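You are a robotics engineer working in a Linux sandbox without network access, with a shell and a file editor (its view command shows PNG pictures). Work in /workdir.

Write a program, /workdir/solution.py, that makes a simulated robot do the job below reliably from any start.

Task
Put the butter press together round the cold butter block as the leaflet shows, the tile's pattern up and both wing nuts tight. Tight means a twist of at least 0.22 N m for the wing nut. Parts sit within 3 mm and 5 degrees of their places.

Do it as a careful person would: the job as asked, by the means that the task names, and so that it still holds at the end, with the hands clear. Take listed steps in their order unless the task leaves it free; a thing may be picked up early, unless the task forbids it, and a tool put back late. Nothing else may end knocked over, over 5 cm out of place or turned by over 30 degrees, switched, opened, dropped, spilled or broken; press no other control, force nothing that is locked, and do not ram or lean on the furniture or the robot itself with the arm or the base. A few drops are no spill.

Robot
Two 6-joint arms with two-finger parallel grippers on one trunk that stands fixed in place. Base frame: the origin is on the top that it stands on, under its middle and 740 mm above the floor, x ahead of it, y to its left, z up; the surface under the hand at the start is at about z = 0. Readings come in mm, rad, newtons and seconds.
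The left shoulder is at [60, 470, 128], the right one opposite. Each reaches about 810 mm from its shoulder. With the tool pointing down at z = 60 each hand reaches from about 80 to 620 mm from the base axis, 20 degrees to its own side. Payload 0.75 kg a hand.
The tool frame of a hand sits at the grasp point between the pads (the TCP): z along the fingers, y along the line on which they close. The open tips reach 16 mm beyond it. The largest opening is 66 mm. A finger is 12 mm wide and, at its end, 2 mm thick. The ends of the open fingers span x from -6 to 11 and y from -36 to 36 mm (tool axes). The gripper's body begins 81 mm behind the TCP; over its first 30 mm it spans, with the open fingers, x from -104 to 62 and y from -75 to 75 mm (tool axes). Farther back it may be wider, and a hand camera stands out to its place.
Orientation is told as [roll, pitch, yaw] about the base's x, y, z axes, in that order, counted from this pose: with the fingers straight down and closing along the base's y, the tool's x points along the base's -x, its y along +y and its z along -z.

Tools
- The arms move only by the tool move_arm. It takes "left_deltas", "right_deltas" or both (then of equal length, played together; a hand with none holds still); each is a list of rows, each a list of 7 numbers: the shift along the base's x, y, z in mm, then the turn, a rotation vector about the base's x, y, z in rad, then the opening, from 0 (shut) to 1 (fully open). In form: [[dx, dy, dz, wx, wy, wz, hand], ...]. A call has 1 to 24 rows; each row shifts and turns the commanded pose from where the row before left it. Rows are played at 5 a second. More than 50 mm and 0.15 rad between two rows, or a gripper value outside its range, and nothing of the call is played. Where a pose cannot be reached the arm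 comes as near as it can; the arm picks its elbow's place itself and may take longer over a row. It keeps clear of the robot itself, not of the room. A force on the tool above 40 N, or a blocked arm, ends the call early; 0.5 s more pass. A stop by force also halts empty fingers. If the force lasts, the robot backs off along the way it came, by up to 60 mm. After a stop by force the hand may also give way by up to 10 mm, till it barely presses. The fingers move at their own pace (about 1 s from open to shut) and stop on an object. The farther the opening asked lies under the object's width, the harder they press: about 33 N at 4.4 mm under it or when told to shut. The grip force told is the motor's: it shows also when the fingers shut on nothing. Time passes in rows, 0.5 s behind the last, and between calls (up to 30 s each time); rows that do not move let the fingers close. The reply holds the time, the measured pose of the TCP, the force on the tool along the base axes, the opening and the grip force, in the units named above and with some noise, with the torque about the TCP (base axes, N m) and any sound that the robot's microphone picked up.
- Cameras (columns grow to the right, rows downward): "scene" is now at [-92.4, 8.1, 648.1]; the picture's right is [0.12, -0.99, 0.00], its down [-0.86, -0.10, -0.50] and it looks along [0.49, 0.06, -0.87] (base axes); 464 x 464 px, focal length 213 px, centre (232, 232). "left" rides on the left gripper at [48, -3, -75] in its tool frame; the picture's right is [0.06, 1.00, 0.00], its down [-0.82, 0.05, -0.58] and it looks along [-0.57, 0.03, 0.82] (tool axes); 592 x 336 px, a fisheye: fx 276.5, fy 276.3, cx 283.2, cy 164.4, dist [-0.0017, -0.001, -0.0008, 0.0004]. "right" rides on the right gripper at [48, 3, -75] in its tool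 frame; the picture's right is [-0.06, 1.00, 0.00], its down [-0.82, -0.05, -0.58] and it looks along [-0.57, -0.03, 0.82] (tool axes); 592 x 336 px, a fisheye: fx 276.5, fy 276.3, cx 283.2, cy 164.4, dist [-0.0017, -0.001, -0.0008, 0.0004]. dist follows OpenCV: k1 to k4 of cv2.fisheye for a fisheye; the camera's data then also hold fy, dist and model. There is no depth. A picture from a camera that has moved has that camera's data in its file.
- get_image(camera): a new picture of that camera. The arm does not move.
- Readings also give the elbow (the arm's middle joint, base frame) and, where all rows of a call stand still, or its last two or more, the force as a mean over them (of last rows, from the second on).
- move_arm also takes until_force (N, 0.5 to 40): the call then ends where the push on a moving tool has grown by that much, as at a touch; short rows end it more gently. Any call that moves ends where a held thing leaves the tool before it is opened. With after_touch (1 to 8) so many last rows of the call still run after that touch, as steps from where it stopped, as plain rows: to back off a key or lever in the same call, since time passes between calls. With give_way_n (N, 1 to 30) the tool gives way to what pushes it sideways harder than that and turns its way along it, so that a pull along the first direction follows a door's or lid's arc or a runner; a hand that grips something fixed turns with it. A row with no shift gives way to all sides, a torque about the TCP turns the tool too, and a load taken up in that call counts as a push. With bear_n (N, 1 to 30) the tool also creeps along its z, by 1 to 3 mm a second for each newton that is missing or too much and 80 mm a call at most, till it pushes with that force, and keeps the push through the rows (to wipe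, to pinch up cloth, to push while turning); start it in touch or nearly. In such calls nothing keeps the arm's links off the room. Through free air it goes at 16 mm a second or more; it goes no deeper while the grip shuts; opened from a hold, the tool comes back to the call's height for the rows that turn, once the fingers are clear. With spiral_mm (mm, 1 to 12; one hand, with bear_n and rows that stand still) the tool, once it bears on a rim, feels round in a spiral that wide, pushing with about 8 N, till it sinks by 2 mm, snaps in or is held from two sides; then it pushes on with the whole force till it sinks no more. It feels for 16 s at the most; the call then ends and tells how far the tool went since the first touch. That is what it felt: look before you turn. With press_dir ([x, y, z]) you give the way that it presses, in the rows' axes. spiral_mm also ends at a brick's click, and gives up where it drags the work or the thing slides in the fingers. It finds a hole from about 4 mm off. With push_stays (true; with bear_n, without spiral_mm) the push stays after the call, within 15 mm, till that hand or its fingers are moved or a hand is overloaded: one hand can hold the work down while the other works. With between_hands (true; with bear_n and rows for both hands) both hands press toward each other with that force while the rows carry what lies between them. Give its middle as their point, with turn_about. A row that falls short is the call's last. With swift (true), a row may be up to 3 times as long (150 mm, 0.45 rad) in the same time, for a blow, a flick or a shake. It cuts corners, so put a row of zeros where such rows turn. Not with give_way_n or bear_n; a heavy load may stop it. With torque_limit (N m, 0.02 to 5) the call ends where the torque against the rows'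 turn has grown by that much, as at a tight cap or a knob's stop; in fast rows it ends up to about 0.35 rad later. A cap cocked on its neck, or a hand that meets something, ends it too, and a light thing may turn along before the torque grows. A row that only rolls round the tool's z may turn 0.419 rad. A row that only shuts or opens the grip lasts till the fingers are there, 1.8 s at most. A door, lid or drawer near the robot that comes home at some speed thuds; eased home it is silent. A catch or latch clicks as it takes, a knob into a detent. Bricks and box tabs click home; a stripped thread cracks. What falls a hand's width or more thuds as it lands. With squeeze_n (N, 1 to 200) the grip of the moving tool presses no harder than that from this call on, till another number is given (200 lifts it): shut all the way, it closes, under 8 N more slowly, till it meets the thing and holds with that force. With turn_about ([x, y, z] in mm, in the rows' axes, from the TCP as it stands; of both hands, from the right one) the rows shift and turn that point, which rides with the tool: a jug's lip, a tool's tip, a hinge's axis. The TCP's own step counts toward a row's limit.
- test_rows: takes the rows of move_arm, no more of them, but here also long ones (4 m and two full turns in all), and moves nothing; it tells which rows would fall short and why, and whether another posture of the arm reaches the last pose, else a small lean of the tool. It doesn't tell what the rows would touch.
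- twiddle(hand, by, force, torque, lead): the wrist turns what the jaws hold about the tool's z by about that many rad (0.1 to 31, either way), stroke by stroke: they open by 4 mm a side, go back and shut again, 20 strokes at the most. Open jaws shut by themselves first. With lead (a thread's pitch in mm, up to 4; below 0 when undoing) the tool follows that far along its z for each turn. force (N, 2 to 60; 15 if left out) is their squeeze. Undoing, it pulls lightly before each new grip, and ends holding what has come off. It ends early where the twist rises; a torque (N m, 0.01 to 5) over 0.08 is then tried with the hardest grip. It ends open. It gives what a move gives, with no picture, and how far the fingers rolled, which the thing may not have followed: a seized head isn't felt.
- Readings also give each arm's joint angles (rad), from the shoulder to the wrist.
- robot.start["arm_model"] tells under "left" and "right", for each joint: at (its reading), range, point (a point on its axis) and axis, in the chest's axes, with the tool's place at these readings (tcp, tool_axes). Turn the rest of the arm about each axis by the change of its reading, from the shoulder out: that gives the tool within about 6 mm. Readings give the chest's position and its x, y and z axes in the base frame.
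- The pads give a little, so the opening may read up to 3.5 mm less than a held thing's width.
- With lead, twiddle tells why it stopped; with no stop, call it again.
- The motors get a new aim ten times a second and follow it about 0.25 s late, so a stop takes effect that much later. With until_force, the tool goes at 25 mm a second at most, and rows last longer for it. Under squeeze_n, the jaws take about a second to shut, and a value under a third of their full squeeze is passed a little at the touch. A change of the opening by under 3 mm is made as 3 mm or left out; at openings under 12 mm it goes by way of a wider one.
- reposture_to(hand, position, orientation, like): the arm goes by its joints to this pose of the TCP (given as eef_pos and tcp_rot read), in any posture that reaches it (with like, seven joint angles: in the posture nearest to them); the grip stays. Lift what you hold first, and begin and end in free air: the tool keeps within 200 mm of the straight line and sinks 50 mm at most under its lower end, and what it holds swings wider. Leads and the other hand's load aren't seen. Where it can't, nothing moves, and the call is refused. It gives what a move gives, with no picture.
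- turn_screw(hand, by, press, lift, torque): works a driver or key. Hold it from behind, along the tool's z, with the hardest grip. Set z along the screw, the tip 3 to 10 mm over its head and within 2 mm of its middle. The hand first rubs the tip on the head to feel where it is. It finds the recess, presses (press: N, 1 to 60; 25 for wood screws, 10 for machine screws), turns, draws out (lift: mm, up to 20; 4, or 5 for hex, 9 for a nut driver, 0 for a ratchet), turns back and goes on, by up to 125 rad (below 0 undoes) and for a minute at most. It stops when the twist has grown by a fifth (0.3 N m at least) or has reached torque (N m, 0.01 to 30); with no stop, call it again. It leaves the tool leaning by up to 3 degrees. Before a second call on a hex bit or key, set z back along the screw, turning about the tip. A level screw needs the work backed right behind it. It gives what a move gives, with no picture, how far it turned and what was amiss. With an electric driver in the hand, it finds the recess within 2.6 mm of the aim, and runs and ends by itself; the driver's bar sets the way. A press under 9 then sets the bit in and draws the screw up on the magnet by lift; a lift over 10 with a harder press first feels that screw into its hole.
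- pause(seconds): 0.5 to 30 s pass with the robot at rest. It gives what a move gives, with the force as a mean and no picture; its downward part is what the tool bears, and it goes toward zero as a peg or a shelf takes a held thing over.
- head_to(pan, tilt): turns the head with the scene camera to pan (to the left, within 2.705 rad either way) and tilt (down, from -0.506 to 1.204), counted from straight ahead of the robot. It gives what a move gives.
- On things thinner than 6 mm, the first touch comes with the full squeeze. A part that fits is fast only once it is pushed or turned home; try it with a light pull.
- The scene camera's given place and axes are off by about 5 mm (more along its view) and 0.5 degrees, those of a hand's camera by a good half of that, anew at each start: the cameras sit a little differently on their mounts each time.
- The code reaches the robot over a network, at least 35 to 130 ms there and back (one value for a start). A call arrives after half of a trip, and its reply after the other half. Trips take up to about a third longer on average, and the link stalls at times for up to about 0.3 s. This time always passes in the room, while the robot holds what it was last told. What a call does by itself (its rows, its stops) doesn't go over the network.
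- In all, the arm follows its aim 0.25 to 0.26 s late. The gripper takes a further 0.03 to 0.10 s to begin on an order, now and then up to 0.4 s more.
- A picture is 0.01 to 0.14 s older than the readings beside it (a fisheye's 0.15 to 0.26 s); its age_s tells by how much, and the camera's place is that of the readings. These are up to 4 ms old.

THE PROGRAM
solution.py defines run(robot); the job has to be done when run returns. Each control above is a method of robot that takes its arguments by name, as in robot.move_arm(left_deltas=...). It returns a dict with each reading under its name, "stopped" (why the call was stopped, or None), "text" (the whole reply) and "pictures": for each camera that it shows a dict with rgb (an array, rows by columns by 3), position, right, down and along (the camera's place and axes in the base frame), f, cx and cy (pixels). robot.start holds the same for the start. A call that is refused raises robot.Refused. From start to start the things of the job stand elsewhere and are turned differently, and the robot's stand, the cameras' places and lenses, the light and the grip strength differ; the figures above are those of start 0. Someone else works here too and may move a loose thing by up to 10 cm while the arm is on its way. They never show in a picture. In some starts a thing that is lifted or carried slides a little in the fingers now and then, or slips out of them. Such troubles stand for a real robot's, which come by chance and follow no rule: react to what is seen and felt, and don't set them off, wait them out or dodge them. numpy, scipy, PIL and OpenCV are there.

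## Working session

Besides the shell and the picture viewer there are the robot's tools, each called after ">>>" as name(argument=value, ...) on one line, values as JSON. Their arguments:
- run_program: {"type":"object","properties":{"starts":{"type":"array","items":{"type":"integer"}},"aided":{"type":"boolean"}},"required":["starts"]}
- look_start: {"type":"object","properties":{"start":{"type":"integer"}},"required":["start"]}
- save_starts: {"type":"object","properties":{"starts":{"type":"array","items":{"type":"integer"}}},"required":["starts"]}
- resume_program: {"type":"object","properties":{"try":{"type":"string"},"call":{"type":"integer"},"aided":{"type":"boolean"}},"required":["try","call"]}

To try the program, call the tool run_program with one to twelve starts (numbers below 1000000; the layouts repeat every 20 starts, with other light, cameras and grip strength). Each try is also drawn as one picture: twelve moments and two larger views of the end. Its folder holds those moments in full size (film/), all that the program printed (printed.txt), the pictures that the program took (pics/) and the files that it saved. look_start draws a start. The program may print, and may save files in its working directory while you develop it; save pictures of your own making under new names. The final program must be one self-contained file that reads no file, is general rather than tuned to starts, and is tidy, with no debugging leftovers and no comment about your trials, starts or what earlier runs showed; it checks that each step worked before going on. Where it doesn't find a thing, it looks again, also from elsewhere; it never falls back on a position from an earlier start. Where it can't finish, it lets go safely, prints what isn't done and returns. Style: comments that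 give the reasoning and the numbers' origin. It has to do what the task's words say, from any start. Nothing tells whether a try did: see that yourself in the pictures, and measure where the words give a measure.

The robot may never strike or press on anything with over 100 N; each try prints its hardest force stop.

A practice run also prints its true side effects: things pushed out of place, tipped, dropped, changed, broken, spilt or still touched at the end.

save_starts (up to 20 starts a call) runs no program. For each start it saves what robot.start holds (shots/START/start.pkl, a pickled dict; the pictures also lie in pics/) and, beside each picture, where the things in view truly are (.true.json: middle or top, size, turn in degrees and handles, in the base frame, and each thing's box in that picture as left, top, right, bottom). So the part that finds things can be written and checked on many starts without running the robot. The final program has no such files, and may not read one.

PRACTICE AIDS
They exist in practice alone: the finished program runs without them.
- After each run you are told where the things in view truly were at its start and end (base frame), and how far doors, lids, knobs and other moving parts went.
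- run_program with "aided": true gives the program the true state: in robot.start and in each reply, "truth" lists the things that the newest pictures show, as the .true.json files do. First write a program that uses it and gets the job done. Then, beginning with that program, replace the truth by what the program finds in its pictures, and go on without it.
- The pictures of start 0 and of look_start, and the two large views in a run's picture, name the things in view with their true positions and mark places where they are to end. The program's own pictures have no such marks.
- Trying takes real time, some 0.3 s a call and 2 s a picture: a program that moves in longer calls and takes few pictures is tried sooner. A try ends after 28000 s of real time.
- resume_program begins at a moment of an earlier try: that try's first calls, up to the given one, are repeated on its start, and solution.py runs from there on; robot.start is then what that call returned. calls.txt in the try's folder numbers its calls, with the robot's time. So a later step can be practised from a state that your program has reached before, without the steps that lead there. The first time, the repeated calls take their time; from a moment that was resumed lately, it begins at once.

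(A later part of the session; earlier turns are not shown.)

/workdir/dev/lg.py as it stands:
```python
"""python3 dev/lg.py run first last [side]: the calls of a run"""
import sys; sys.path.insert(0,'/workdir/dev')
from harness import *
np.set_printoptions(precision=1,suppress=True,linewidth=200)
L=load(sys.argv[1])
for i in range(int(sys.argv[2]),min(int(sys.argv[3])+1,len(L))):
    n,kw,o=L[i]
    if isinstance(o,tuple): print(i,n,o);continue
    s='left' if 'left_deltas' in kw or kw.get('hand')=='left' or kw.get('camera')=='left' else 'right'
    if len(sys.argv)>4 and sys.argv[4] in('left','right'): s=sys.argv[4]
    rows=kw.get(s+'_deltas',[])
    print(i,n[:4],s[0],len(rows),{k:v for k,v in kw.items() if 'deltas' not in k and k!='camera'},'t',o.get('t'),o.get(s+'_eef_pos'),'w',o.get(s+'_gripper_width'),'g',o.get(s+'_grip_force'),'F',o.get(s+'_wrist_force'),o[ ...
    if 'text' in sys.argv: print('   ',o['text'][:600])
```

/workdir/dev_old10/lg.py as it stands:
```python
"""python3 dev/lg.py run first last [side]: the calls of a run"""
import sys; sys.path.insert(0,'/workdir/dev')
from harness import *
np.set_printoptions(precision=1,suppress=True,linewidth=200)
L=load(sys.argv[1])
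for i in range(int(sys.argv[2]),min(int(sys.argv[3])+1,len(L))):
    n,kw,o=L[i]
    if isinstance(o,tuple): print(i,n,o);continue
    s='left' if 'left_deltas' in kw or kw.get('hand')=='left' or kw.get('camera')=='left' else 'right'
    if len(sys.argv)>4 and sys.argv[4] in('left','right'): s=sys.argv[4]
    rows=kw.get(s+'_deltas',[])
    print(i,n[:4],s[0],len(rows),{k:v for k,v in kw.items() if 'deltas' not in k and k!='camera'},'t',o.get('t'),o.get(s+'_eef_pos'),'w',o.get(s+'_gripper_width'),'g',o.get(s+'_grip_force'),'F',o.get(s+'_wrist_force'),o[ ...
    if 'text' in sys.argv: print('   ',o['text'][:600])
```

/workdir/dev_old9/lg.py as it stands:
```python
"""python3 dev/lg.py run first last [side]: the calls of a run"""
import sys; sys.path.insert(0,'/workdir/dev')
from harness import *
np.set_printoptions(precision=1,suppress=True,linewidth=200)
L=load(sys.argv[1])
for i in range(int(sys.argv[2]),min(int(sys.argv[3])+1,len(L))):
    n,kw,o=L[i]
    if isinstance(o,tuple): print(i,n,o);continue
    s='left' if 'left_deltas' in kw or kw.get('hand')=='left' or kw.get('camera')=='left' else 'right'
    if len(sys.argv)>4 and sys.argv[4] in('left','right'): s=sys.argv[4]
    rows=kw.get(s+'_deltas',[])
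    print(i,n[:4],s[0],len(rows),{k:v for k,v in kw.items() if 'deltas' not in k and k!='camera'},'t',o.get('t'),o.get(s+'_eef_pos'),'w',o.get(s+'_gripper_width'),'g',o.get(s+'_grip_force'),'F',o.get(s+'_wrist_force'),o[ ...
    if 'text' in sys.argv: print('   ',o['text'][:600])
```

```bash
cd /workdir; ls runs/053_start196/m_0{4[4-9],5[0-9]}*.jpg | xargs -n1 basename | paste -sd' '; cat dev/mv.py; python3 dev/lg.py 053_start196 526 529 left | cut -c1-220
```

```text
m_0440.jpg m_0442.jpg m_0446.jpg m_0455.jpg m_0467.jpg m_0471.jpg m_0491.jpg m_0508.jpg m_0525.jpg m_0532.jpg m_0546.jpg m_0548.jpg m_0552.jpg m_0556.jpg m_0565.jpg m_0567.jpg m_0570.jpg m_0577.jpg m_0588.jpg m_0594.jpg m_0597.jpg
"""python3 dev/mv.py run glob cols scale [x0 y0 x1 y1]: tiles saved debug pictures"""
from dv import *
fs=sorted(f for g in sys.argv[2].split(',') for f in glob.glob(f'/workdir/runs/{sys.argv[1]}/{g}.jpg'));s=float(sys.argv[4]);c=[int(a) for a in sys.argv[5:]]
ims=[cv2.imread(f)[...,::-1] for f in fs];ims=[cv2.resize(i,(1184,672),interpolation=cv2.INTER_CUBIC) for i in ims]
if c: ims=[i[c[1]:c[3],c[0]:c[2]] for i in ims]
tile([cv2.resize(i,None,fx=s,fy=s,interpolation=cv2.INTER_AREA if s<1 else cv2.INTER_CUBIC) for i in ims],int(sys.argv[3]),[os.path.basename(f)[:-4] for f in fs])
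526 move l 7 {} t 1030.7 [246.1, 68.3, 124.9] w 12.6 g 25.1 F [-1.9, -0.9, 2.6]  
527 move l 7 {} t 1032.7 [245.3, 66.9, 90.7] w 12.6 g 25.2 F [-0.7, 2.4, 7.7]  
528 move l 5 {} t 1034.1 [248.4, 65.2, 91.1] w 12.6 g 25.1 F [0.6, 0.2, 1.4] stopped in row 5 (left hand): the force on the tool passed its limit at 46 N (the readings are from after the stop); the commanded pose is now 
529 move l 0 {} t 1035.5 [248.4, 65.3, 91.1] w 12.6 g 25.2 F [1.0, 0.1, 0.6]  
```

```bash
cd /workdir; wc -l dev/p*.py; ls dev
```

```text
   250 dev/p1_arm.py
   340 dev/p2_vision.py
   223 dev/p3_parts.py
   196 dev/p4_hand.py
   393 dev/p5_table.py
   725 dev/p6_job.py
     6 dev/pv.py
  2133 total
__pycache__
aid.py
bench.py
bench2.py
bt.py
build.py
bun.py
dlib.py
dv.py
e60.py
e61.py
e62.py
e70.py
e71.py
e72.py
e73.py
e74.py
e75.py
ed.py
ex.py
fit0.py
harness.py
head.txt
lg.py
mock.py
mv.py
ns.py
ns2.py
p1_arm.py
p2_vision.py
p3_parts.py
p4_hand.py
p5_table.py
p6_job.py
pv.py
sc.py
sd.py
sl.py
slide.py
sp.py
st.py
stress.py
sv.py
t1.py
t10.py
t11.py
t12.py
t13.py
t14.py
t15.py
t16.py
t17.py
t18.py
t19.py
t2.py
t20.py
t21.py
t22.py
t23.py
t24.py
t25.py
t26.py
t27.py
t28.py
t29.py
t3.py
t30.py
t31.py
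t32.py
t33.py
t34.py
t35.py
t36.py
t37.py
t38.py
t39.py
t4.py
t40.py
t41.py
t42.py
t43.py
t44.py
t45.py
t46.py
t47.py
t48.py
t49.py
t5.py
t50.py
t51.py
t52.py
t53.py
t54.py
t6.py
t60.py
t61.py
t62.py
t63.py
t64.py
t65.py
t66.py
t67.py
t68.py
t69.py
t7.py
t70.py
t71.py
t72.py
t73.py
t74.py
t75.py
t76.py
t77.py
t78.py
t79.py
t8.py
t80.py
t81.py
t9.py
tx.py
vis0.py
```

```bash
cd /workdir/dev; cat p3_parts.py; cat p5_table.py
```

```text
from p2_vision import *  # DEV

# ---------------------------------------------------------------------------
# The parts. Sizes in mm, measured in the hand cameras' pictures. Each part's
# origin is under its middle, with x along its length and z up.
# ---------------------------------------------------------------------------

BOTH = (-1, 1)
MAT_TOP, BASE_TOP, FLOOR, BUTTER_TOP, ROD_TOP = 8.0, 30.0, 22.0, 76.0, 136.5
# A nut slides down a rod's bare end to the thread, and is screwed to the collar.
THREAD_TOP, COLLAR_TOP, PITCH = 125.5, 118.0, 1.25
ROD_X, SLOT_Y, NOTCH_X, HOLE_X, HOLE_Y = 100.0, 34.0, 56.0, 28.0, 48.0


def box(half_x, half_y, low, high, x=0.0, y=0.0):
    return [(x - half_x, low), (x + half_x, low), (x + half_x, high), (x - half_x, high)], y - half_y, y + half_y


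def base_with(*plates):
    slots = [box(78.5, 6.45, FLOOR, BASE_TOP, y=i * SLOT_Y) for i in BOTH]
    return Shape([box(125, 68, 3, BASE_TOP), *plates], cuts=[box(49.5, 25.3, FLOOR, BASE_TOP), *slots],
                 rounds=[(i * ROD_X, 0, 3.8, BASE_TOP, ROD_TOP) for i in BOTH],
                 bores=[(i * HOLE_X, j * HOLE_Y, 4.8, 12, BASE_TOP) for i in BOTH for j in BOTH], spacing=4)


BASE, BASE_AND_BAR = base_with(), base_with(box(117.9, 16, 91.7, 106))
# The tile's twelve printed ovals, as short tangents, fix its pose better than
# its pale outline does, and they show only while the pattern is up.
TILE = Shape([box(48.3, 24.6, 0.5, 20)], lines=[
    [(i * x + 4.1 * np.cos(a + da), j * 7.5 + 4.9 * np.sin(a + da), 20) for da in (-0.12, 0.12)]
    for i in BOTH for j in BOTH for x in (12.5, 22.5, 32.5) for a in np.arange(6) * np.pi / 3])
BUTTER = Shape([box(45.1, 23.3, 0.5, 33.3)])
LONG_BOARD = Shape([box(77.9, 6, 0, 64)], cuts=[box(6.5, 6, 36, 64, x=i * NOTCH_X) for i in BOTH])
END_BOARD = Shape([box(53.8, 6, 0, 56)], cuts=[box(6.6, 6, 0, 28.8, x=i * SLOT_Y) for i in BOTH])
PEG = Shape(rounds=[(0, 0, 4.6, 0, 18), (0, 0, 6.9, 18, 61.7)], spacing=1.5)
BAR = Shape([box(48, 26.4, 0.5, 15.7), box(117.9, 16, 15.7, 30)], bores=[(i * ROD_X, 0, 4.8, 15.7, 30) for i in BOTH])
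COLLAR = Shape(rounds=[(0, 0, 13, 0, 12)], bores=[(0, 0, 4.5, 0, 12)], spacing=1.5)
WING = np.array([(7, 2.6), (16.6, 5.3), (22, 13.4), (21, 24), (14, 25), (7, 13)])
NUT = Shape([(WING, -1.5, 1.5), (WING[::-1] * (-1, 1), -1.5, 1.5)], rounds=[(0, 0, 8.6, 0, 12)],
            bores=[(0, 0, 4.2, 0, 12)], spacing=1.5)
MAT, SLAB = Shape([box(130, 140, 0, MAT_TOP)], spacing=6), Shape([box(125, 68, 0, BASE_TOP)])
# The leaflet is an A3 card that leans back by 30 degrees. It is known by its
# sides and by its dark plan of the press; its origin is under its foot.
CARD = apply(turn(y=0.53), [(0, y, z) for y in range(-210, 211, 15) for z in range(0, 316, 15)])
LEAFLET = Shape(spacing=5, lines=apply(turn(y=0.53), [[(0, i * 210, 30), (0, i * 210, 200)] for i in BOTH]
                                       + [[(0, y, 16), (0, y, 86)] for y in (-61, -189)]
                                       + [[(0, -61, z), (0, -189, z)] for z in (16, 86)]))

# A finger in the tool's axes, with y counted outward from its pad: the tip's
# near and far corner, and points far up the outer and the inner edge.
FINGER = np.array([[8.82, 0.34, 17.4], [-0.98, -0.11, 16.2], [18.38, 23.88, -32.6], [-20.82, 5.53, -37.39]])


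def finger(points, side, width):
    return (np.asarray(points, float) + (0, width / 2, 0)) * (1, side, 1)


def finger_edges(width):
    lines = []
    for side in BOTH:
        near, far, outer, inner = finger(FINGER, side, width)
        for a, b, first, last in ((near, outer, 0.04, 0.88), (near, far, 0.12, 0.88), (far, inner, 0.04, 1)):
            lines.append((a + first * (b - a), a + last * (b - a)))
    return Shape(lines=lines, spacing=1.5)


def mask_fingers(picture, tool, width):
    """Takes the fingers out of a picture's free part: the blade, and the boss
    and carrier behind it, which fill the picture's lower corners."""
    blade = [*FINGER, (-30, 9, -62), (-30, 40, -66), (20, 4, -48)]
    boss = [(25.5, 0, -42), (25.5, 29, -42), (25.5, 29, -56), (25.5, 0, -56), (20, 29, -36), (20, 0, -36),
            (-5, 4, -66), (0, 70, -68), (20, 50, -62)]
    for side in BOTH:
        for corners in (blade, boss):
            corners = finger(corners, side, width)
            along = corners[:, None] + np.linspace(0, 1, 5)[:, None, None, None] * (corners - corners[:, None])
            picture.free = picture.cover(apply(tool, along.reshape(-1, 3)))


# The tips' corners, and the corners of the gripper's body and of its camera.
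TIP_CORNERS = [(x, 2, 17) for x in (-1, 9)]
BODY_CORNERS = np.array([(x, side * y, z) for side in BOTH for x, y, z in (
    (-104, 30, -81), (-104, 30, -111), (-30, 75, -81), (30, 75, -81), (65, 25, -63), (65, 25, -111))])


def gripper_depth(points, opening):
    """How deep points (tool axes) lie in the room that the gripper takes up,
    the gap between its fingers included. Below zero they lie outside."""
    x, y, back = points[:, 0], np.abs(points[:, 1]), 17 - points[:, 2]
    fingers = [back, 110 - back, x + 1 + 0.37 * back, 9 + 0.3 * back - x, opening / 2 + 2 + 0.46 * back - y]
    body = [back - 90, 230 - back, x + 104, 65 - x, 75 - y]
    return np.maximum(np.min(fingers, 0), np.min(body, 0))


def tips(x=0, y=0, z=0, yaw=0, lean=0):
    """The tool's pose with the middle of its fingertips at a point."""
    return shift(x, y, z) @ pointing_down(yaw, lean) @ shift(x=-4, z=-17)


@dataclass(eq=False)
class Kind:
    """A kind of part, and how it is found, taken and put in."""
    name: str
    shape: Shape
    side: str               # the hand on whose side it is laid out
    seats: list             # its places, counted from the base
    grip: np.ndarray        # the tool's pose on it for putting it in
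    width: float            # its width there
    opening: float          # the fingers' opening on the way to it
    entry: float            # how far over its seat it first meets the press
    hover: float            # how far over its seat it is clear of everything
    loose: float = 2.5      # how far over its seat it is safely in
    drop: float = 3.0       # how far over its seat it may be let go
    foot: float = 0.0       # the height on it that first meets the press
    lean: tuple = (0.02, 0.03)  # how it leans outward, along x and y, to go in
    aside: tuple = (0, 0)   # how far outward it is held meanwhile
    sweep: tuple = (9, 5.5)  # how far it is wiggled, first outward along x
    symmetry: int = 2       # in how many turns about z it looks the same
    turns: int = 2          # in how many turns about z it may go in
    squeeze: float = 200    # the most that it may be squeezed with, in N
    own_eye: bool = False   # whether the hand that holds it sees it well
    tint: tuple = ANY_TINT
    plain: float = 0.5      # the score of a fit at which it counts as seen
    seated: float = 0.55    # the same in its seat, whose own edges add to it
    rests: tuple = ()       # other ways to lie, each with the regrips it needs
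    steady: float = 0.1     # how far off such a way it may be set down
    pinches: tuple = ()     # pairs of points at which it can be turned over
    room: float = 14        # by how much the fingers open beyond them

    def __post_init__(self):
        self.rests = [(np.eye(4), 0), *self.rests]
        self.ups = np.array([[*(rest @ spin)[2, :3], regrips]
                             for rest, regrips in self.rests for spin in ring(self.symmetry)])

    def shown(self, pictures):
        """Pictures as they show this kind best. Glare washes the butter's top
        out to the white of the table, but a trace of yellow stays."""
        return [picture.yellowed() for picture in pictures] if self.shape is BUTTER else pictures

    def alike(self, rest):
        """In how many turns about the vertical it looks the same at a rest."""
        return self.symmetry if abs(rest[2, 2]) > 0.99 else 1

    def unrest(self, ups):
        """For directions (part axes) that are to point up: 10 for each regrip
        that would be left to do, and up to 4 for being set down askew."""
        askew = np.arccos(np.clip(ups @ self.ups[:, :3].T, -1, 1)) / self.steady
        return np.min(10 * self.ups[:, 3] + 4 * askew + 40 * (askew > 1), -1)


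def across(half, *places):
    """Pinches across y at some (x, z)."""
    return [[(x, -half, z), (x, half, z)] for x, z in places]


def all_round(radius, z):
    return [apply(spin, across(radius, (0, z))[0]) for spin in ring(12, np.pi)]


def ears(inner, outer, z):
    """Pinches between a board's notches and its ends."""
    return [[(i * inner, 0, z), (i * outer, 0, z)] for i in BOTH]


QUARTER = np.pi / 2
ON_END, ON_SIDE = turn(y=QUARTER), turn(x=QUARTER)
# In the leaflet's order. The grips on the tile and the butter lean so that
# the gripper's body passes the rods. The butter breaks under a full grip. The
# pegs are held so that the fingers' narrower side faces the boards.
KINDS = [
    Kind("pattern tile", TILE, "right", [shift(z=FLOOR)], tips(z=10.5, lean=0.19), 50, 66, entry=8, hover=13,
         own_eye=True, seated=0.5, rests=[(ON_END, 1), (ON_SIDE, 2), (turn(y=np.pi), 2)], steady=0.13,
         pinches=across(24.6, (-36, 10), (36, 10)) + [[(x, 0, 0), (x, 0, 20)] for x in (-30, 30)]),
    Kind("butter", BUTTER, "right", [shift(z=42)], tips(z=14, lean=0.1), 48, 66, entry=0, hover=6,
         lean=(0, 0), sweep=(0, 0), squeeze=8, plain=0.35,
         rests=[(ON_END, 1), (ON_SIDE, 2)], steady=0.2,
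         pinches=across(23.3, (-25, 17), (25, 17)) + [[(x, 0, 0), (x, 0, 33)] for x in (-20, 20)]),
    Kind("long board", LONG_BOARD, "left", [shift(0, i * SLOT_Y, FLOOR) for i in BOTH], tips(z=54), 12, 30,
         entry=8, hover=60, lean=(0.015, 0.06), aside=(-1, 1.5),
         rests=[(ON_SIDE, 1)], pinches=ears(62.5, 77.9, 52), room=7),
    Kind("end board", END_BOARD, "left", [shift(i * NOTCH_X, 0, BASE_TOP) @ turn(z=QUARTER) for i in BOTH],
         tips(z=45), 12, 30, entry=56, hover=61, loose=22, drop=22, lean=(0.06, 0.015),
         rests=[(ON_SIDE, 1)], pinches=ears(40.6, 53.8, 12), room=7),
    Kind("peg", PEG, "left", [shift(i * HOLE_X, j * HOLE_Y, 12) @ turn(z=j * QUARTER) for j in BOTH for i in BOTH],
         tips(x=2.5, z=38), 14, 30, entry=18, hover=79, loose=11, lean=(-0.13, 0.01), aside=(2.5, 0.3), sweep=(-9, 0),
         symmetry=24, turns=1, own_eye=True, tint=((0.2, 1.0), (-1.0, 1.0)), seated=0.45,
         rests=[(ON_SIDE, 1)], pinches=all_round(6.9, 45)),
    Kind("plunger bar", BAR, "right", [shift(z=76)], tips(z=18.5), 32, 54,
         entry=45, hover=50, loose=7, foot=15.7, lean=(0.01, 0.06)),
    Kind("collar", COLLAR, "right", [shift(i * ROD_X, 0, 106) @ turn(z=QUARTER) for i in BOTH], tips(z=2), 26, 42,
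         entry=30.5, hover=37, loose=22, lean=(-0.2, 0), aside=(-2.5, 0), sweep=(9, 2), symmetry=24, own_eye=True,
         tint=((-0.02, 0.06), (-0.05, 0.06)), seated=0.42, rests=[(turn(x=0.55), 1), (ON_SIDE, 1)], steady=0.5,
         pinches=all_round(13, 6)),
    Kind("wing nut", NUT, "right", [shift(i * ROD_X, 0, THREAD_TOP) @ turn(z=QUARTER) for i in BOTH],
         tips(x=-2, z=1.5), 17, 34, entry=11, hover=17, loose=4.5, lean=(-0.2, 0), aside=(-2.5, 0), sweep=(9, 2),
         own_eye=True, tint=((-0.02, 0.2), (0.13, 1.0)), seated=0.45, steady=0.55,
         rests=[(ON_SIDE @ turn(z=roll), 1) for roll in (0, 0.35, -0.35)] + [(turn(x=2.05), 1), (turn(x=np.pi), 2)],
         pinches=[[(-22, 0, 13), (22, 0, 13)], [(0, 0, 0), (0, 0, 12)]]),
]


@dataclass(eq=False)
class Part:
    """A part's pose counts from the robot while it is loose, and from the base
    once it is put in."""
    kind: Kind
    place: np.ndarray

    @property
    def middle(self):
        return apply(self.place, self.kind.shape.middle)

    @property
    def points(self):
        return apply(self.place, self.kind.shape.points)

    def has_colour(self, shown):
        """A plain block's edges fit many things, so some of the butter must be
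        clearly yellow; in glare that is only its shaded side."""
        if self.kind.shape is not BUTTER:
            return True
        inside = np.concatenate([picture.rgb[picture.free > picture.cover(self.points, 1), 0] for picture in shown])
        return np.sum(inside > 120) > 0.04 * len(inside)
from p4_hand import *  # DEV

# ---------------------------------------------------------------------------
# The table: where things are, and where there is room
# ---------------------------------------------------------------------------

# Views (x, y outward, yaw toward the middle, lean) in which a hand sees every
# spot of its half of the table, and of the middle, at least twice.
VIEWS = [(150, 410, 1.2, -0.3), (190, 370, -0.1, -0.3), (370, 390, -0.6, -0.3), (430, 360, -0.5, -0.3),
         (320, 300, -0.8, -0.3), (280, 200, 0.0, -0.3), (360, 150, 1.0, -0.3), (320, 130, 1.8, -0.3),
         (230, 110, 1.2, -0.3), (250, 160, 0.7, 0.3)]


def column(radius, height):
    return np.array([apply(spin, (radius, 0, z)) for spin in ring(radius // 2) for z in range(0, height + 1, 15)])


# No hand gets at a thing so near to the head's post, or to an arm's foot.
POST_ROOM, FOOT_RADIUS = 90, 122
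# Points on that post, round that foot, on the pegs' holder round each of its
# holes, and in the gripper's room.
POST, ARM_FOOT, HOLDER = column(27, 450), column(FOOT_RADIUS, 60), column(16, 15) + (0, 0, 11)
GRIPPER = np.mgrid[-100:70:20, -70:71:20, -200:20:20].reshape(3, -1).T
GRIPPER = GRIPPER[gripper_depth(GRIPPER, FULL_OPENING) > 0]

# The doubt about the base's pose when a hand comes to it in a new posture.
ROUGHLY = (0.01, 0.01, 0.01, 3, 3, 2)

# A pose for the tool with its cost, the width that it meets there, its opening
# on the way, the pose of the part that it takes, and whether it has to feel
# for the ground.
Grip = namedtuple("Grip", "cost tool width opening place low", defaults=[0, FULL_OPENING, None, False])


def grid(hand, cell, first=-160, last=630):
    """Points on the table, from beyond its middle to a hand's own side."""
    ys = np.sort(hand.outward * np.arange(first, last, cell))
    return np.stack(np.meshgrid(np.arange(40, 640, cell), ys, 0.0, indexing="ij"), -1)[:, :, 0]


def fit_freely(picture, shape, guess, doubt):
    """A fit that owes nothing to its guess."""
    return fit([picture], shape, search([picture], shape, guess, doubt).place, ANY_POSE)


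def is_plain(found):
    """Whether a fit is good enough to calibrate by."""
    return found.score > 0.6 and found.share > 0.3


def best_views(pictures, shape, place, count=4):
    """The pictures that show the most of a shape at a pose."""
    worth = {picture: picture.outline(shape, place)[3] / distance(picture.camera, place) ** 2 for picture in pictures}
    return sorted(pictures, key=worth.get)[-count:]


class Table:
    def __init__(self, robot):
        self.robot, readings = robot, dict(robot.start)
        self.hands = self.right, self.left = [Hand(robot, side, readings) for side in ("right", "left")]
< truncated lines 284-358 >
...ond.max(1).min() > 15
            return clear

        # The boards stand 72 mm high; no loose part is higher, wherever it is.
        height = next((height for height in (90, 125)
                       if all(is_clear(hand.true(aim)) for aim in hand.route(goal, height)[1])), CLEAR_HEIGHT)
        hand.travel(goal, opening, height)

    # -- The first look round -----------------------------------------------

    def view(self, hand, x, y, yaw, lean, vary):
        """Goes to a survey view, or to one somewhat off it."""
        x, y, z, yaw = np.array([x, y, 240, yaw]) + vary * self.random.uniform(-1, 1, 4) * (25, 25, 20, 0.3)
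        hand.travel(shift(x, y * hand.outward, z) @ pointing_down(-yaw * hand.outward, lean), FULL_OPENING)

    def sight_base(self, hand, pictures):
        """Sightings of the base. Each one betters the hand's calibration, and
        with that the guess for the next."""
        hits = [(*scan([picture], BASE, np.eye(4), grid(hand, 4), 1)[0], picture) for picture in pictures]
        views = []
        for _, place, picture in sorted(hits, key=lambda hit: -hit[0]):
            if not views:
                # Both hands must mean the same end of it.
                if self.other(hand).base is not None and (inv(self.other(hand).base) @ place)[0, 0] < 0:
                    place = place @ turn(z=np.pi)
                found = fit_freely(picture, BASE, place, [0.04, 0.04, 0.03, 5, 5, 8])
            else:
                found = fit_freely(picture, BASE, hand.base, [0.015, 0.015, 0.025, 7, 7, 3])
            if is_plain(found):
                views.append(sighting(picture, BASE, found))
                hand.base, = calibrate([hand], [(BASE, views)])
                hand.update(pictures)
        log("base", hand.side, len(views))
        return views

    def sight_mat(self, hand, pictures):
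        # The table's corner looks much like one.
        place = best_of(search(best_views(pictures, MAT, place), MAT, place, [0.005, 0.005, 0.03, 4, 4, 2])
                        for _, place in scan(pictures, MAT, np.eye(4), grid(hand, 4, 140), 6)).place
        fits = {picture: fit_freely(picture, MAT, place, [0.005, 0.005, 0.005, 2, 2, 2]) for picture in pictures}
        return [sighting(picture, MAT, found) for picture, found in fits.items() if is_plain(found)]

    def survey(self):
        """Calibrates both hands on the base and the mats, and finds all things."""
        pictures, base, mats = {}, [], []
        for hand in self.hands:
            hand.fold()
            hand.park()
        for hand in self.hands:
            for vary in (0, 1, 1):
                pictures[hand] = []
                for view in VIEWS:
                    self.view(hand, *view, vary)
                    pictures[hand].append(hand.snap())
                hand.park()
                hand.find_mount(pictures[hand])
                views, mat = self.sight_base(hand, pictures[hand]), self.sight_mat(hand, pictures[hand])
                if len(views) > 1 and len(mat) > 1:
                    break
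            else:
                raise Mishap(f"the {hand.side} hand does not find the base and its mat")
            base += views
            mats.append((MAT, mat))
        base, *self.mats = calibrate(self.hands, [(BASE, base), *mats])
        for hand in self.hands:
            hand.base = base
            hand.update(pictures[hand])
        # The leaflet faces the robot from some 200 mm behind the base.
        guess = shift(x=base[0, 3] + 195)
        views = best_views(sum(pictures.values(), []), LEAFLET, guess, 5)
        found = search(views, LEAFLET, guess, [0.001, 0.001, 0.02, 35, 45, 0.1], 8, 40000)
        self.leaflet = found.place
        log("leaflet", found.score, mm(found.place), "base", mm(base), *[(hand.offsets * 1e3).round() for hand in self.hands])
        for hand in self.hands:
            self.find_parts(hand, pictures[hand])
        self.holes = [part.middle * (1, 1, 0) for part in self.loose if part.kind.shape is PEG]

    # -- Finding parts ------------------------------------------------------

    def missing(self, kind):
        held = sum(hand.held is kind for hand in self.hands)
        return len(kind.seats) - held - sum(part.kind is kind for part in self.loose + self.placed)

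    def may_be(self, hand, part, pictures):
        """Whether a fit may be a true part. The base's recess has the very
        outline of the tile, but such a tile would lie deep in the wood."""
        sunk = BASE.holds(apply(inv(hand.base), part.points + (0, 0, 5))).mean() > 0.1
        return (not sunk and part.has_colour(pictures)
                and hand.gap(part.middle) > FOOT_RADIUS and np.hypot(*part.middle[:2]) > POST_ROOM)

    def suspects(self, hand, pictures, kind, rests, known):
        """What looks like a part of a kind in some pictures, as (score, part).
        Known things are blanked out of them first."""
        # The table ends some 140 mm beside the mats.
        last = max(np.max(hand.outward * apply(mat, MAT.points)[:, 1]) for mat in self.mats) + 130
        shape, ground, found = kind.shape, grid(hand, 2, last=last), []
        ground[..., 2] = self.ground(ground)
        known = [apply(place, other.points[other.points[:, 2] < 70]) for other, place in known]
        for picture, points in product(pictures, [apply(self.leaflet, CARD), *known]):
            picture.free = picture.cover(points)
        pictures = kind.shown(pictures)
        for rest in rests:
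            turns = min(kind.alike(rest), 2)
            for _, place in scan(pictures, shape, rest, ground, self.missing(kind) + 3, turns, kind.tint):
                # A mat's edge tilts a part that lies across it.
                tilt = min(6 / shape.half[0], 0.12)
                views = best_views(pictures, shape, place)
                seen = search(views, shape, place, [tilt, tilt, 0.06, 2, 2, 2], 2, 3000)
                part = Part(kind, seen.place)
                if self.may_be(hand, part, views):
                    found.append((seen.score * min(seen.share / 0.6, 1), part))
        # From so far off, a part shows less plainly than from near by.
        return [(score, part) for score, part in found if score > kind.plain - 0.15]

    def find_parts(self, hand, pictures):
        """Notes the parts that are laid out on a hand's side, the largest first.
        They lie on the mats or the table, which are 22 mm lower than the base."""
        for kind in sorted(KINDS, key=lambda kind: -kind.shape.half.max()):
            if self.hand_for(kind) is hand:
                rests = [rest for rest, _ in kind.rests][:None if kind.shape in (COLLAR, NUT) else 1]
                suspects = self.suspects(hand, pictures, kind, rests, self.things(hand))
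                for _, part in sorted(suspects, key=lambda pair: -pair[0]):
                    is_new = all(np.linalg.norm(part.middle - other.middle) > 22 for other in self.loose)
                    if is_new and self.ground(part.middle) < 20 and self.missing(kind):
                        log(" found", kind.name, _, part.middle.round(), slope(part.place), DEV.truth(part))
                        self.loose.append(part)

    def look_for(self, kind):
        """Looks round till a part of a kind is found and borne out from near
        by. What is nearest to where it went astray comes first."""
        near, rests = self.astray, [rest for rest, _ in kind.rests]

        def promise(pair):
            score, part = pair
            blanks = sum(other is kind and np.linalg.norm(spot - part.middle) < 20 for other, spot in self.blanks)
            return score - 0.25 * blanks - min(np.hypot(*(part.middle - near)[:2]), 400) / 1500

        # It may lie on the table or the base; failing that, on other parts.
        others = [part for part in self.placed if part.kind is not kind]
        for under, hand in product(([], others), sorted(self.hands, key=lambda hand: hand.gap(near))):
            self.other(hand).park()
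            pictures, known = [], self.things(hand, *under)[1:]
            for view in sorted(VIEWS, key=lambda view: np.hypot(view[0] - near[0], view[1] * hand.outward - near[1])):
                self.view(hand, *view, vary=1)
                pictures.append(hand.look())
                if len(pictures) in (5, len(VIEWS)):
                    suspects = [pair for pair in self.suspects(hand, pictures, kind, rests, known)
                                if self.hand_to_fetch(pair[1], hand) is hand]
                    for _ in range(min(len(suspects), 2)):
                        score, part = max(suspects, key=promise)
                        log(" suspect", kind.name, score, promise((score, part)), part.middle.round(), slope(part.place), DEV.truth(part))
                        self.blanks.append((kind, part.middle))
                        if self.inspect(hand, part):
                            return self.loose.append(part)
        raise Mishap(f"a {kind.name} is nowhere to be seen")

    def look_at(self, hand, part, before=None):
        """Goes to where a hand sees a part obliquely and with little in the
        way, from another side than in a picture before."""
        shape, things = part.kind.shape, self.things(hand, part)
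        rise = max(part.points[:, 2].max() - part.middle[2] + 45, 55)
        views = []
        for yaw, lean in product(np.arange(16) * np.pi / 8, (0, 0.3, 0.6)):
            tool = shift(*part.middle) @ pointing_down(yaw, lean) @ shift(20, 0, -17 - rise)
            eye = (tool @ hand.mount)[:3, 3]
            points = apply(part.place, shape.edges(apply(inv(part.place), eye))[0][::4])
            hidden = [other.hides(apply(inv(place), points), apply(inv(place), eye)) for other, place in things]
            alike = max(np.cos(heading(tool) - heading(before.read)) + 0.2, 0) if before else 0
            cost = lean + 20 * np.any(hidden, 0).mean() + 20 * alike
            views += [Grip(cost + higher / 4, shift(z=higher) @ tool) for higher in (0, 100)]
        self.tried.append(self.choose(hand, views).tool)
        self.go(hand, self.tried[-1], FULL_OPENING)

    def inspect(self, hand, part):
        """Finds just how a loose part lies, from near by and from two sides.
        Tells whether it is there."""
        kind, shape, pictures = part.kind, part.kind.shape, []
        for _ in range(2):
            self.look_at(hand, part, *pictures)
            pictures.append(hand.look())
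            pictures[-1].others = self.things(hand, part)
        pictures, tilt = kind.shown(pictures), min(4 / shape.half[0], 0.12)
        found = search(pictures, shape, part.place, [tilt, tilt, tilt, 4, 4, 3])
        if shape in (COLLAR, NUT) or found.score < kind.plain:
            turns = [spin @ rest for rest, _ in kind.rests
                     for spin in ring(16 // kind.alike(rest) + 1, 2 * np.pi / kind.alike(rest))]
            found = best_of([found, orient(pictures, shape, part.middle, turns, [0.12, 0.12, 0.12, 5, 5, 4])])
        for picture in pictures: DEV.draw(self, picture, shape, found.place)  # DEV
        log(" seen", found.score, (apply(found.place, shape.middle) - part.middle).round(), "slope", slope(found.place), DEV.truth(Part(kind, found.place)))
        if found.score < kind.plain or not self.may_be(hand, Part(kind, found.place), pictures):
            return False
        part.place = found.place
        # A slope is an error of the fit if the ground is even, or if it is slight.
        if slope(part.place) < (0.35 if np.ptp(self.ground(part.points)) == 0 else 2.5 / shape.half[0]):
            part.place = shift(*part.middle) @ turn(z=heading(part.place)) @ shift(*-shape.middle)
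        return True

    def lose(self, part):
        self.loose.remove(part)
        self.blanks.append((part.kind, part.middle))
        self.astray = part.middle
        raise Mishap(f"the {part.kind.name} is not where it was")

    # -- Looking at the press -----------------------------------------------

    def load(self, hand):
        """The pose of what a hand holds, counted from the base."""
        return inv(hand.base) @ hand.tool @ hand.grip

    def hide(self, picture, but=None):
        """Tells a picture what stands in the way, all but a part or a hand's load."""
        picture.others = self.press(picture.hand, but) + [(hand.held.shape, picture.hand.base @ self.load(hand))
                                                          for hand in self.hands if hand.held and hand is not but]
        return picture

    def single_out_base(self, picture):
        """Readies a picture for finding the base, and returns the shape to
        look for. The bar hides much of the base, so it has to stand in for that."""
        bar = next((part for part in self.placed if part.kind.shape is BAR), None)
        self.hide(picture, bar).others.pop(0)
        return BASE_AND_BAR if bar else BASE

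    def see_base(self, hand, doubt=(0.006, 0.006, 0.008, 2, 2, 1.5), behind=()):
        """Takes a picture, and from it where the base is for this hand. It may
        lie behind some more shapes than those of the parts known to be in."""
        picture = hand.look()
        shape = self.single_out_base(picture)
        picture.others += behind
        found = search([picture], shape, hand.base, doubt)
        for widen in (4, 10):
            if found.score < 0.6:
                rough = search([picture], shape, hand.base, np.multiply(doubt, [1, 1, widen, widen, widen, 1]), 8)
                moved = search([picture], shape, rough.place, doubt)
                found = moved if moved.score > found.score + 0.12 else found
        if found.score < 0.6 or distance(found.place, hand.base) > 4: log("  base", hand.side, found.score, mm(inv(hand.base) @ found.place))  # DEV
        DEV.draw(self, picture, shape, found.place)  # DEV
        if found.score < 0.38:
            raise Mishap("the base is not where it was")
        hand.base = found.place
        return picture

    def find_base(self):
        """Looks for the base from above, wherever it may have got to."""
        for hand in self.hands:
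            self.other(hand).park()
            for view in VIEWS[::-1]:
                self.view(hand, *view, vary=1)
                picture, known = hand.look(), hand.base
                for _, place in [(0, known)] + scan([picture], BASE, np.eye(4), grid(hand, 4), 2):
                    hand.base = place @ turn(z=np.pi * ((inv(known) @ place)[0, 0] < 0))
                    found = search([picture], self.single_out_base(picture), hand.base, [0.01, 0.01, 0.04, 5, 5, 2])
                    hand.base = known
                    if found.score > 0.62 and found.share > 0.2:
                        return self.base_moved(hand, found.place)
        raise Mishap("the base is nowhere to be seen")

    def base_moved(self, hand, place):
        self.other(hand).base = flat(place @ inv(hand.base) @ self.other(hand).base)
        hand.base = place
```

```bash
cd /workdir/dev; sed -n 54,140p p5_table.py
```

```text
    return sorted(pictures, key=worth.get)[-count:]


class Table:
    def __init__(self, robot):
        self.robot, readings = robot, dict(robot.start)
        self.hands = self.right, self.left = [Hand(robot, side, readings) for side in ("right", "left")]
        self.mats, self.leaflet, self.holes = [], None, []
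        self.loose, self.placed = [], []
        # Spots where a kind was thought to be, and was not.
        self.blanks = []
        # The tool's poses in all grips and near looks so far. If one of them
        # has to be done again, it is best done from elsewhere.
        self.tried = []
        # Where a part went astray last.
        self.astray = np.zeros(3)
        self.random = np.random.default_rng(0)

    def other(self, hand):
        return self.left if hand is self.right else self.right

    def hand_for(self, kind):
        return self.left if kind.side == "left" else self.right

    def hand_to_fetch(self, part, hand):
        """A hand, unless it can hardly reach a part and the other is nearer."""
        return hand if hand.gap(part.middle) < max(self.other(hand).gap(part.middle), 570) else self.other(hand)

    # -- Room ---------------------------------------------------------------

    def ground(self, points):
        """The height of what is under points: the table, a mat, or the press."""
        base = flat(self.right.base)
        tops = [(MAT, flat(mat)) for mat in self.mats] + [(SLAB, base)]
        tops += [(part.kind.shape, base @ part.place) for part in self.placed]
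        return np.max([np.all(np.abs(apply(inv(place), points) - shape.middle)[..., :2] < shape.half[:2] + 1.5, -1)
                       * (place[2, 3] + shape.middle[2] + shape.half[2]) for shape, place in tops], 0)

    def press(self, hand, *but):
        """The shape and pose of the base, and of the parts that are put in."""
        parts = [(part.kind.shape, hand.base @ part.place) for part in self.placed if part not in but]
        return [(BASE, hand.base), *parts]

    def things(self, hand, *but):
        """The same with the loose parts."""
        return self.press(hand, *but) + [(part.kind.shape, part.place) for part in self.loose if part not in but]

    def obstacles(self, hand, *but):
        """Points of all that a hand must keep clear of."""
        return np.vstack([apply(place, shape.points[::2]) for shape, place in self.things(hand, *but)]
                         + [HOLDER + hole for hole in self.holes]
                         + [apply(self.leaflet, CARD), POST, ARM_FOOT + hand.shoulder * (1, 1, 0),
                            apply(self.other(hand).tool, GRIPPER)])

    def trouble(self, hand, tool, opening, obstacles):
        """How much speaks against a pose: up to 5 is nothing to worry about."""
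        depth = gripper_depth(apply(inv(tool), obstacles), opening).max()
        corners = apply(tool, BODY_CORNERS)
        depth = max(depth, 5 - np.min(corners[:, 2] - self.ground(corners)))
        again = sum(distance(tool, old) < 10 and np.sum(tool[:3, :3] * old[:3, :3]) > 2.98 for old in self.tried)
        return hand.strain(tool) + 2 * max(depth + 5, 0) + 10 * max(depth, 0) + 5 * again

    def choose(self, hand, grips, *but):
        """The best of some grips, with its trouble added to its cost."""
        obstacles, best = self.obstacles(hand, *but), Grip(np.inf, None)
        for grip in sorted(grips, key=lambda grip: grip.cost):
            if grip.cost < best.cost:
                cost = grip.cost + self.trouble(hand, grip.tool, grip.opening, obstacles)
                best = grip._replace(cost=cost) if cost < best.cost else best
        return best

    def go(self, hand, goal, opening=None):
        """Travels to a pose, as low as 15 mm of room all round allows, so that
        a load that slips has no long fall."""
        obstacles = self.obstacles(hand)

        def is_clear(tool):
            clear = gripper_depth(apply(inv(tool), obstacles), FULL_OPENING).max() < -15
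            if hand.held:
                shape = hand.held.shape
                beyond = np.abs(apply(inv(tool @ hand.grip), obstacles) - shape.middle) - shape.half
                clear &= beyond.max(1).min() > 15
            return clear

        # The boards stand 72 mm high; no loose part is higher, wherever it is.
        height = next((height for height in (90, 125)
                       if all(is_clear(hand.true(aim)) for aim in hand.route(goal, height)[1])), CLEAR_HEIGHT)
```

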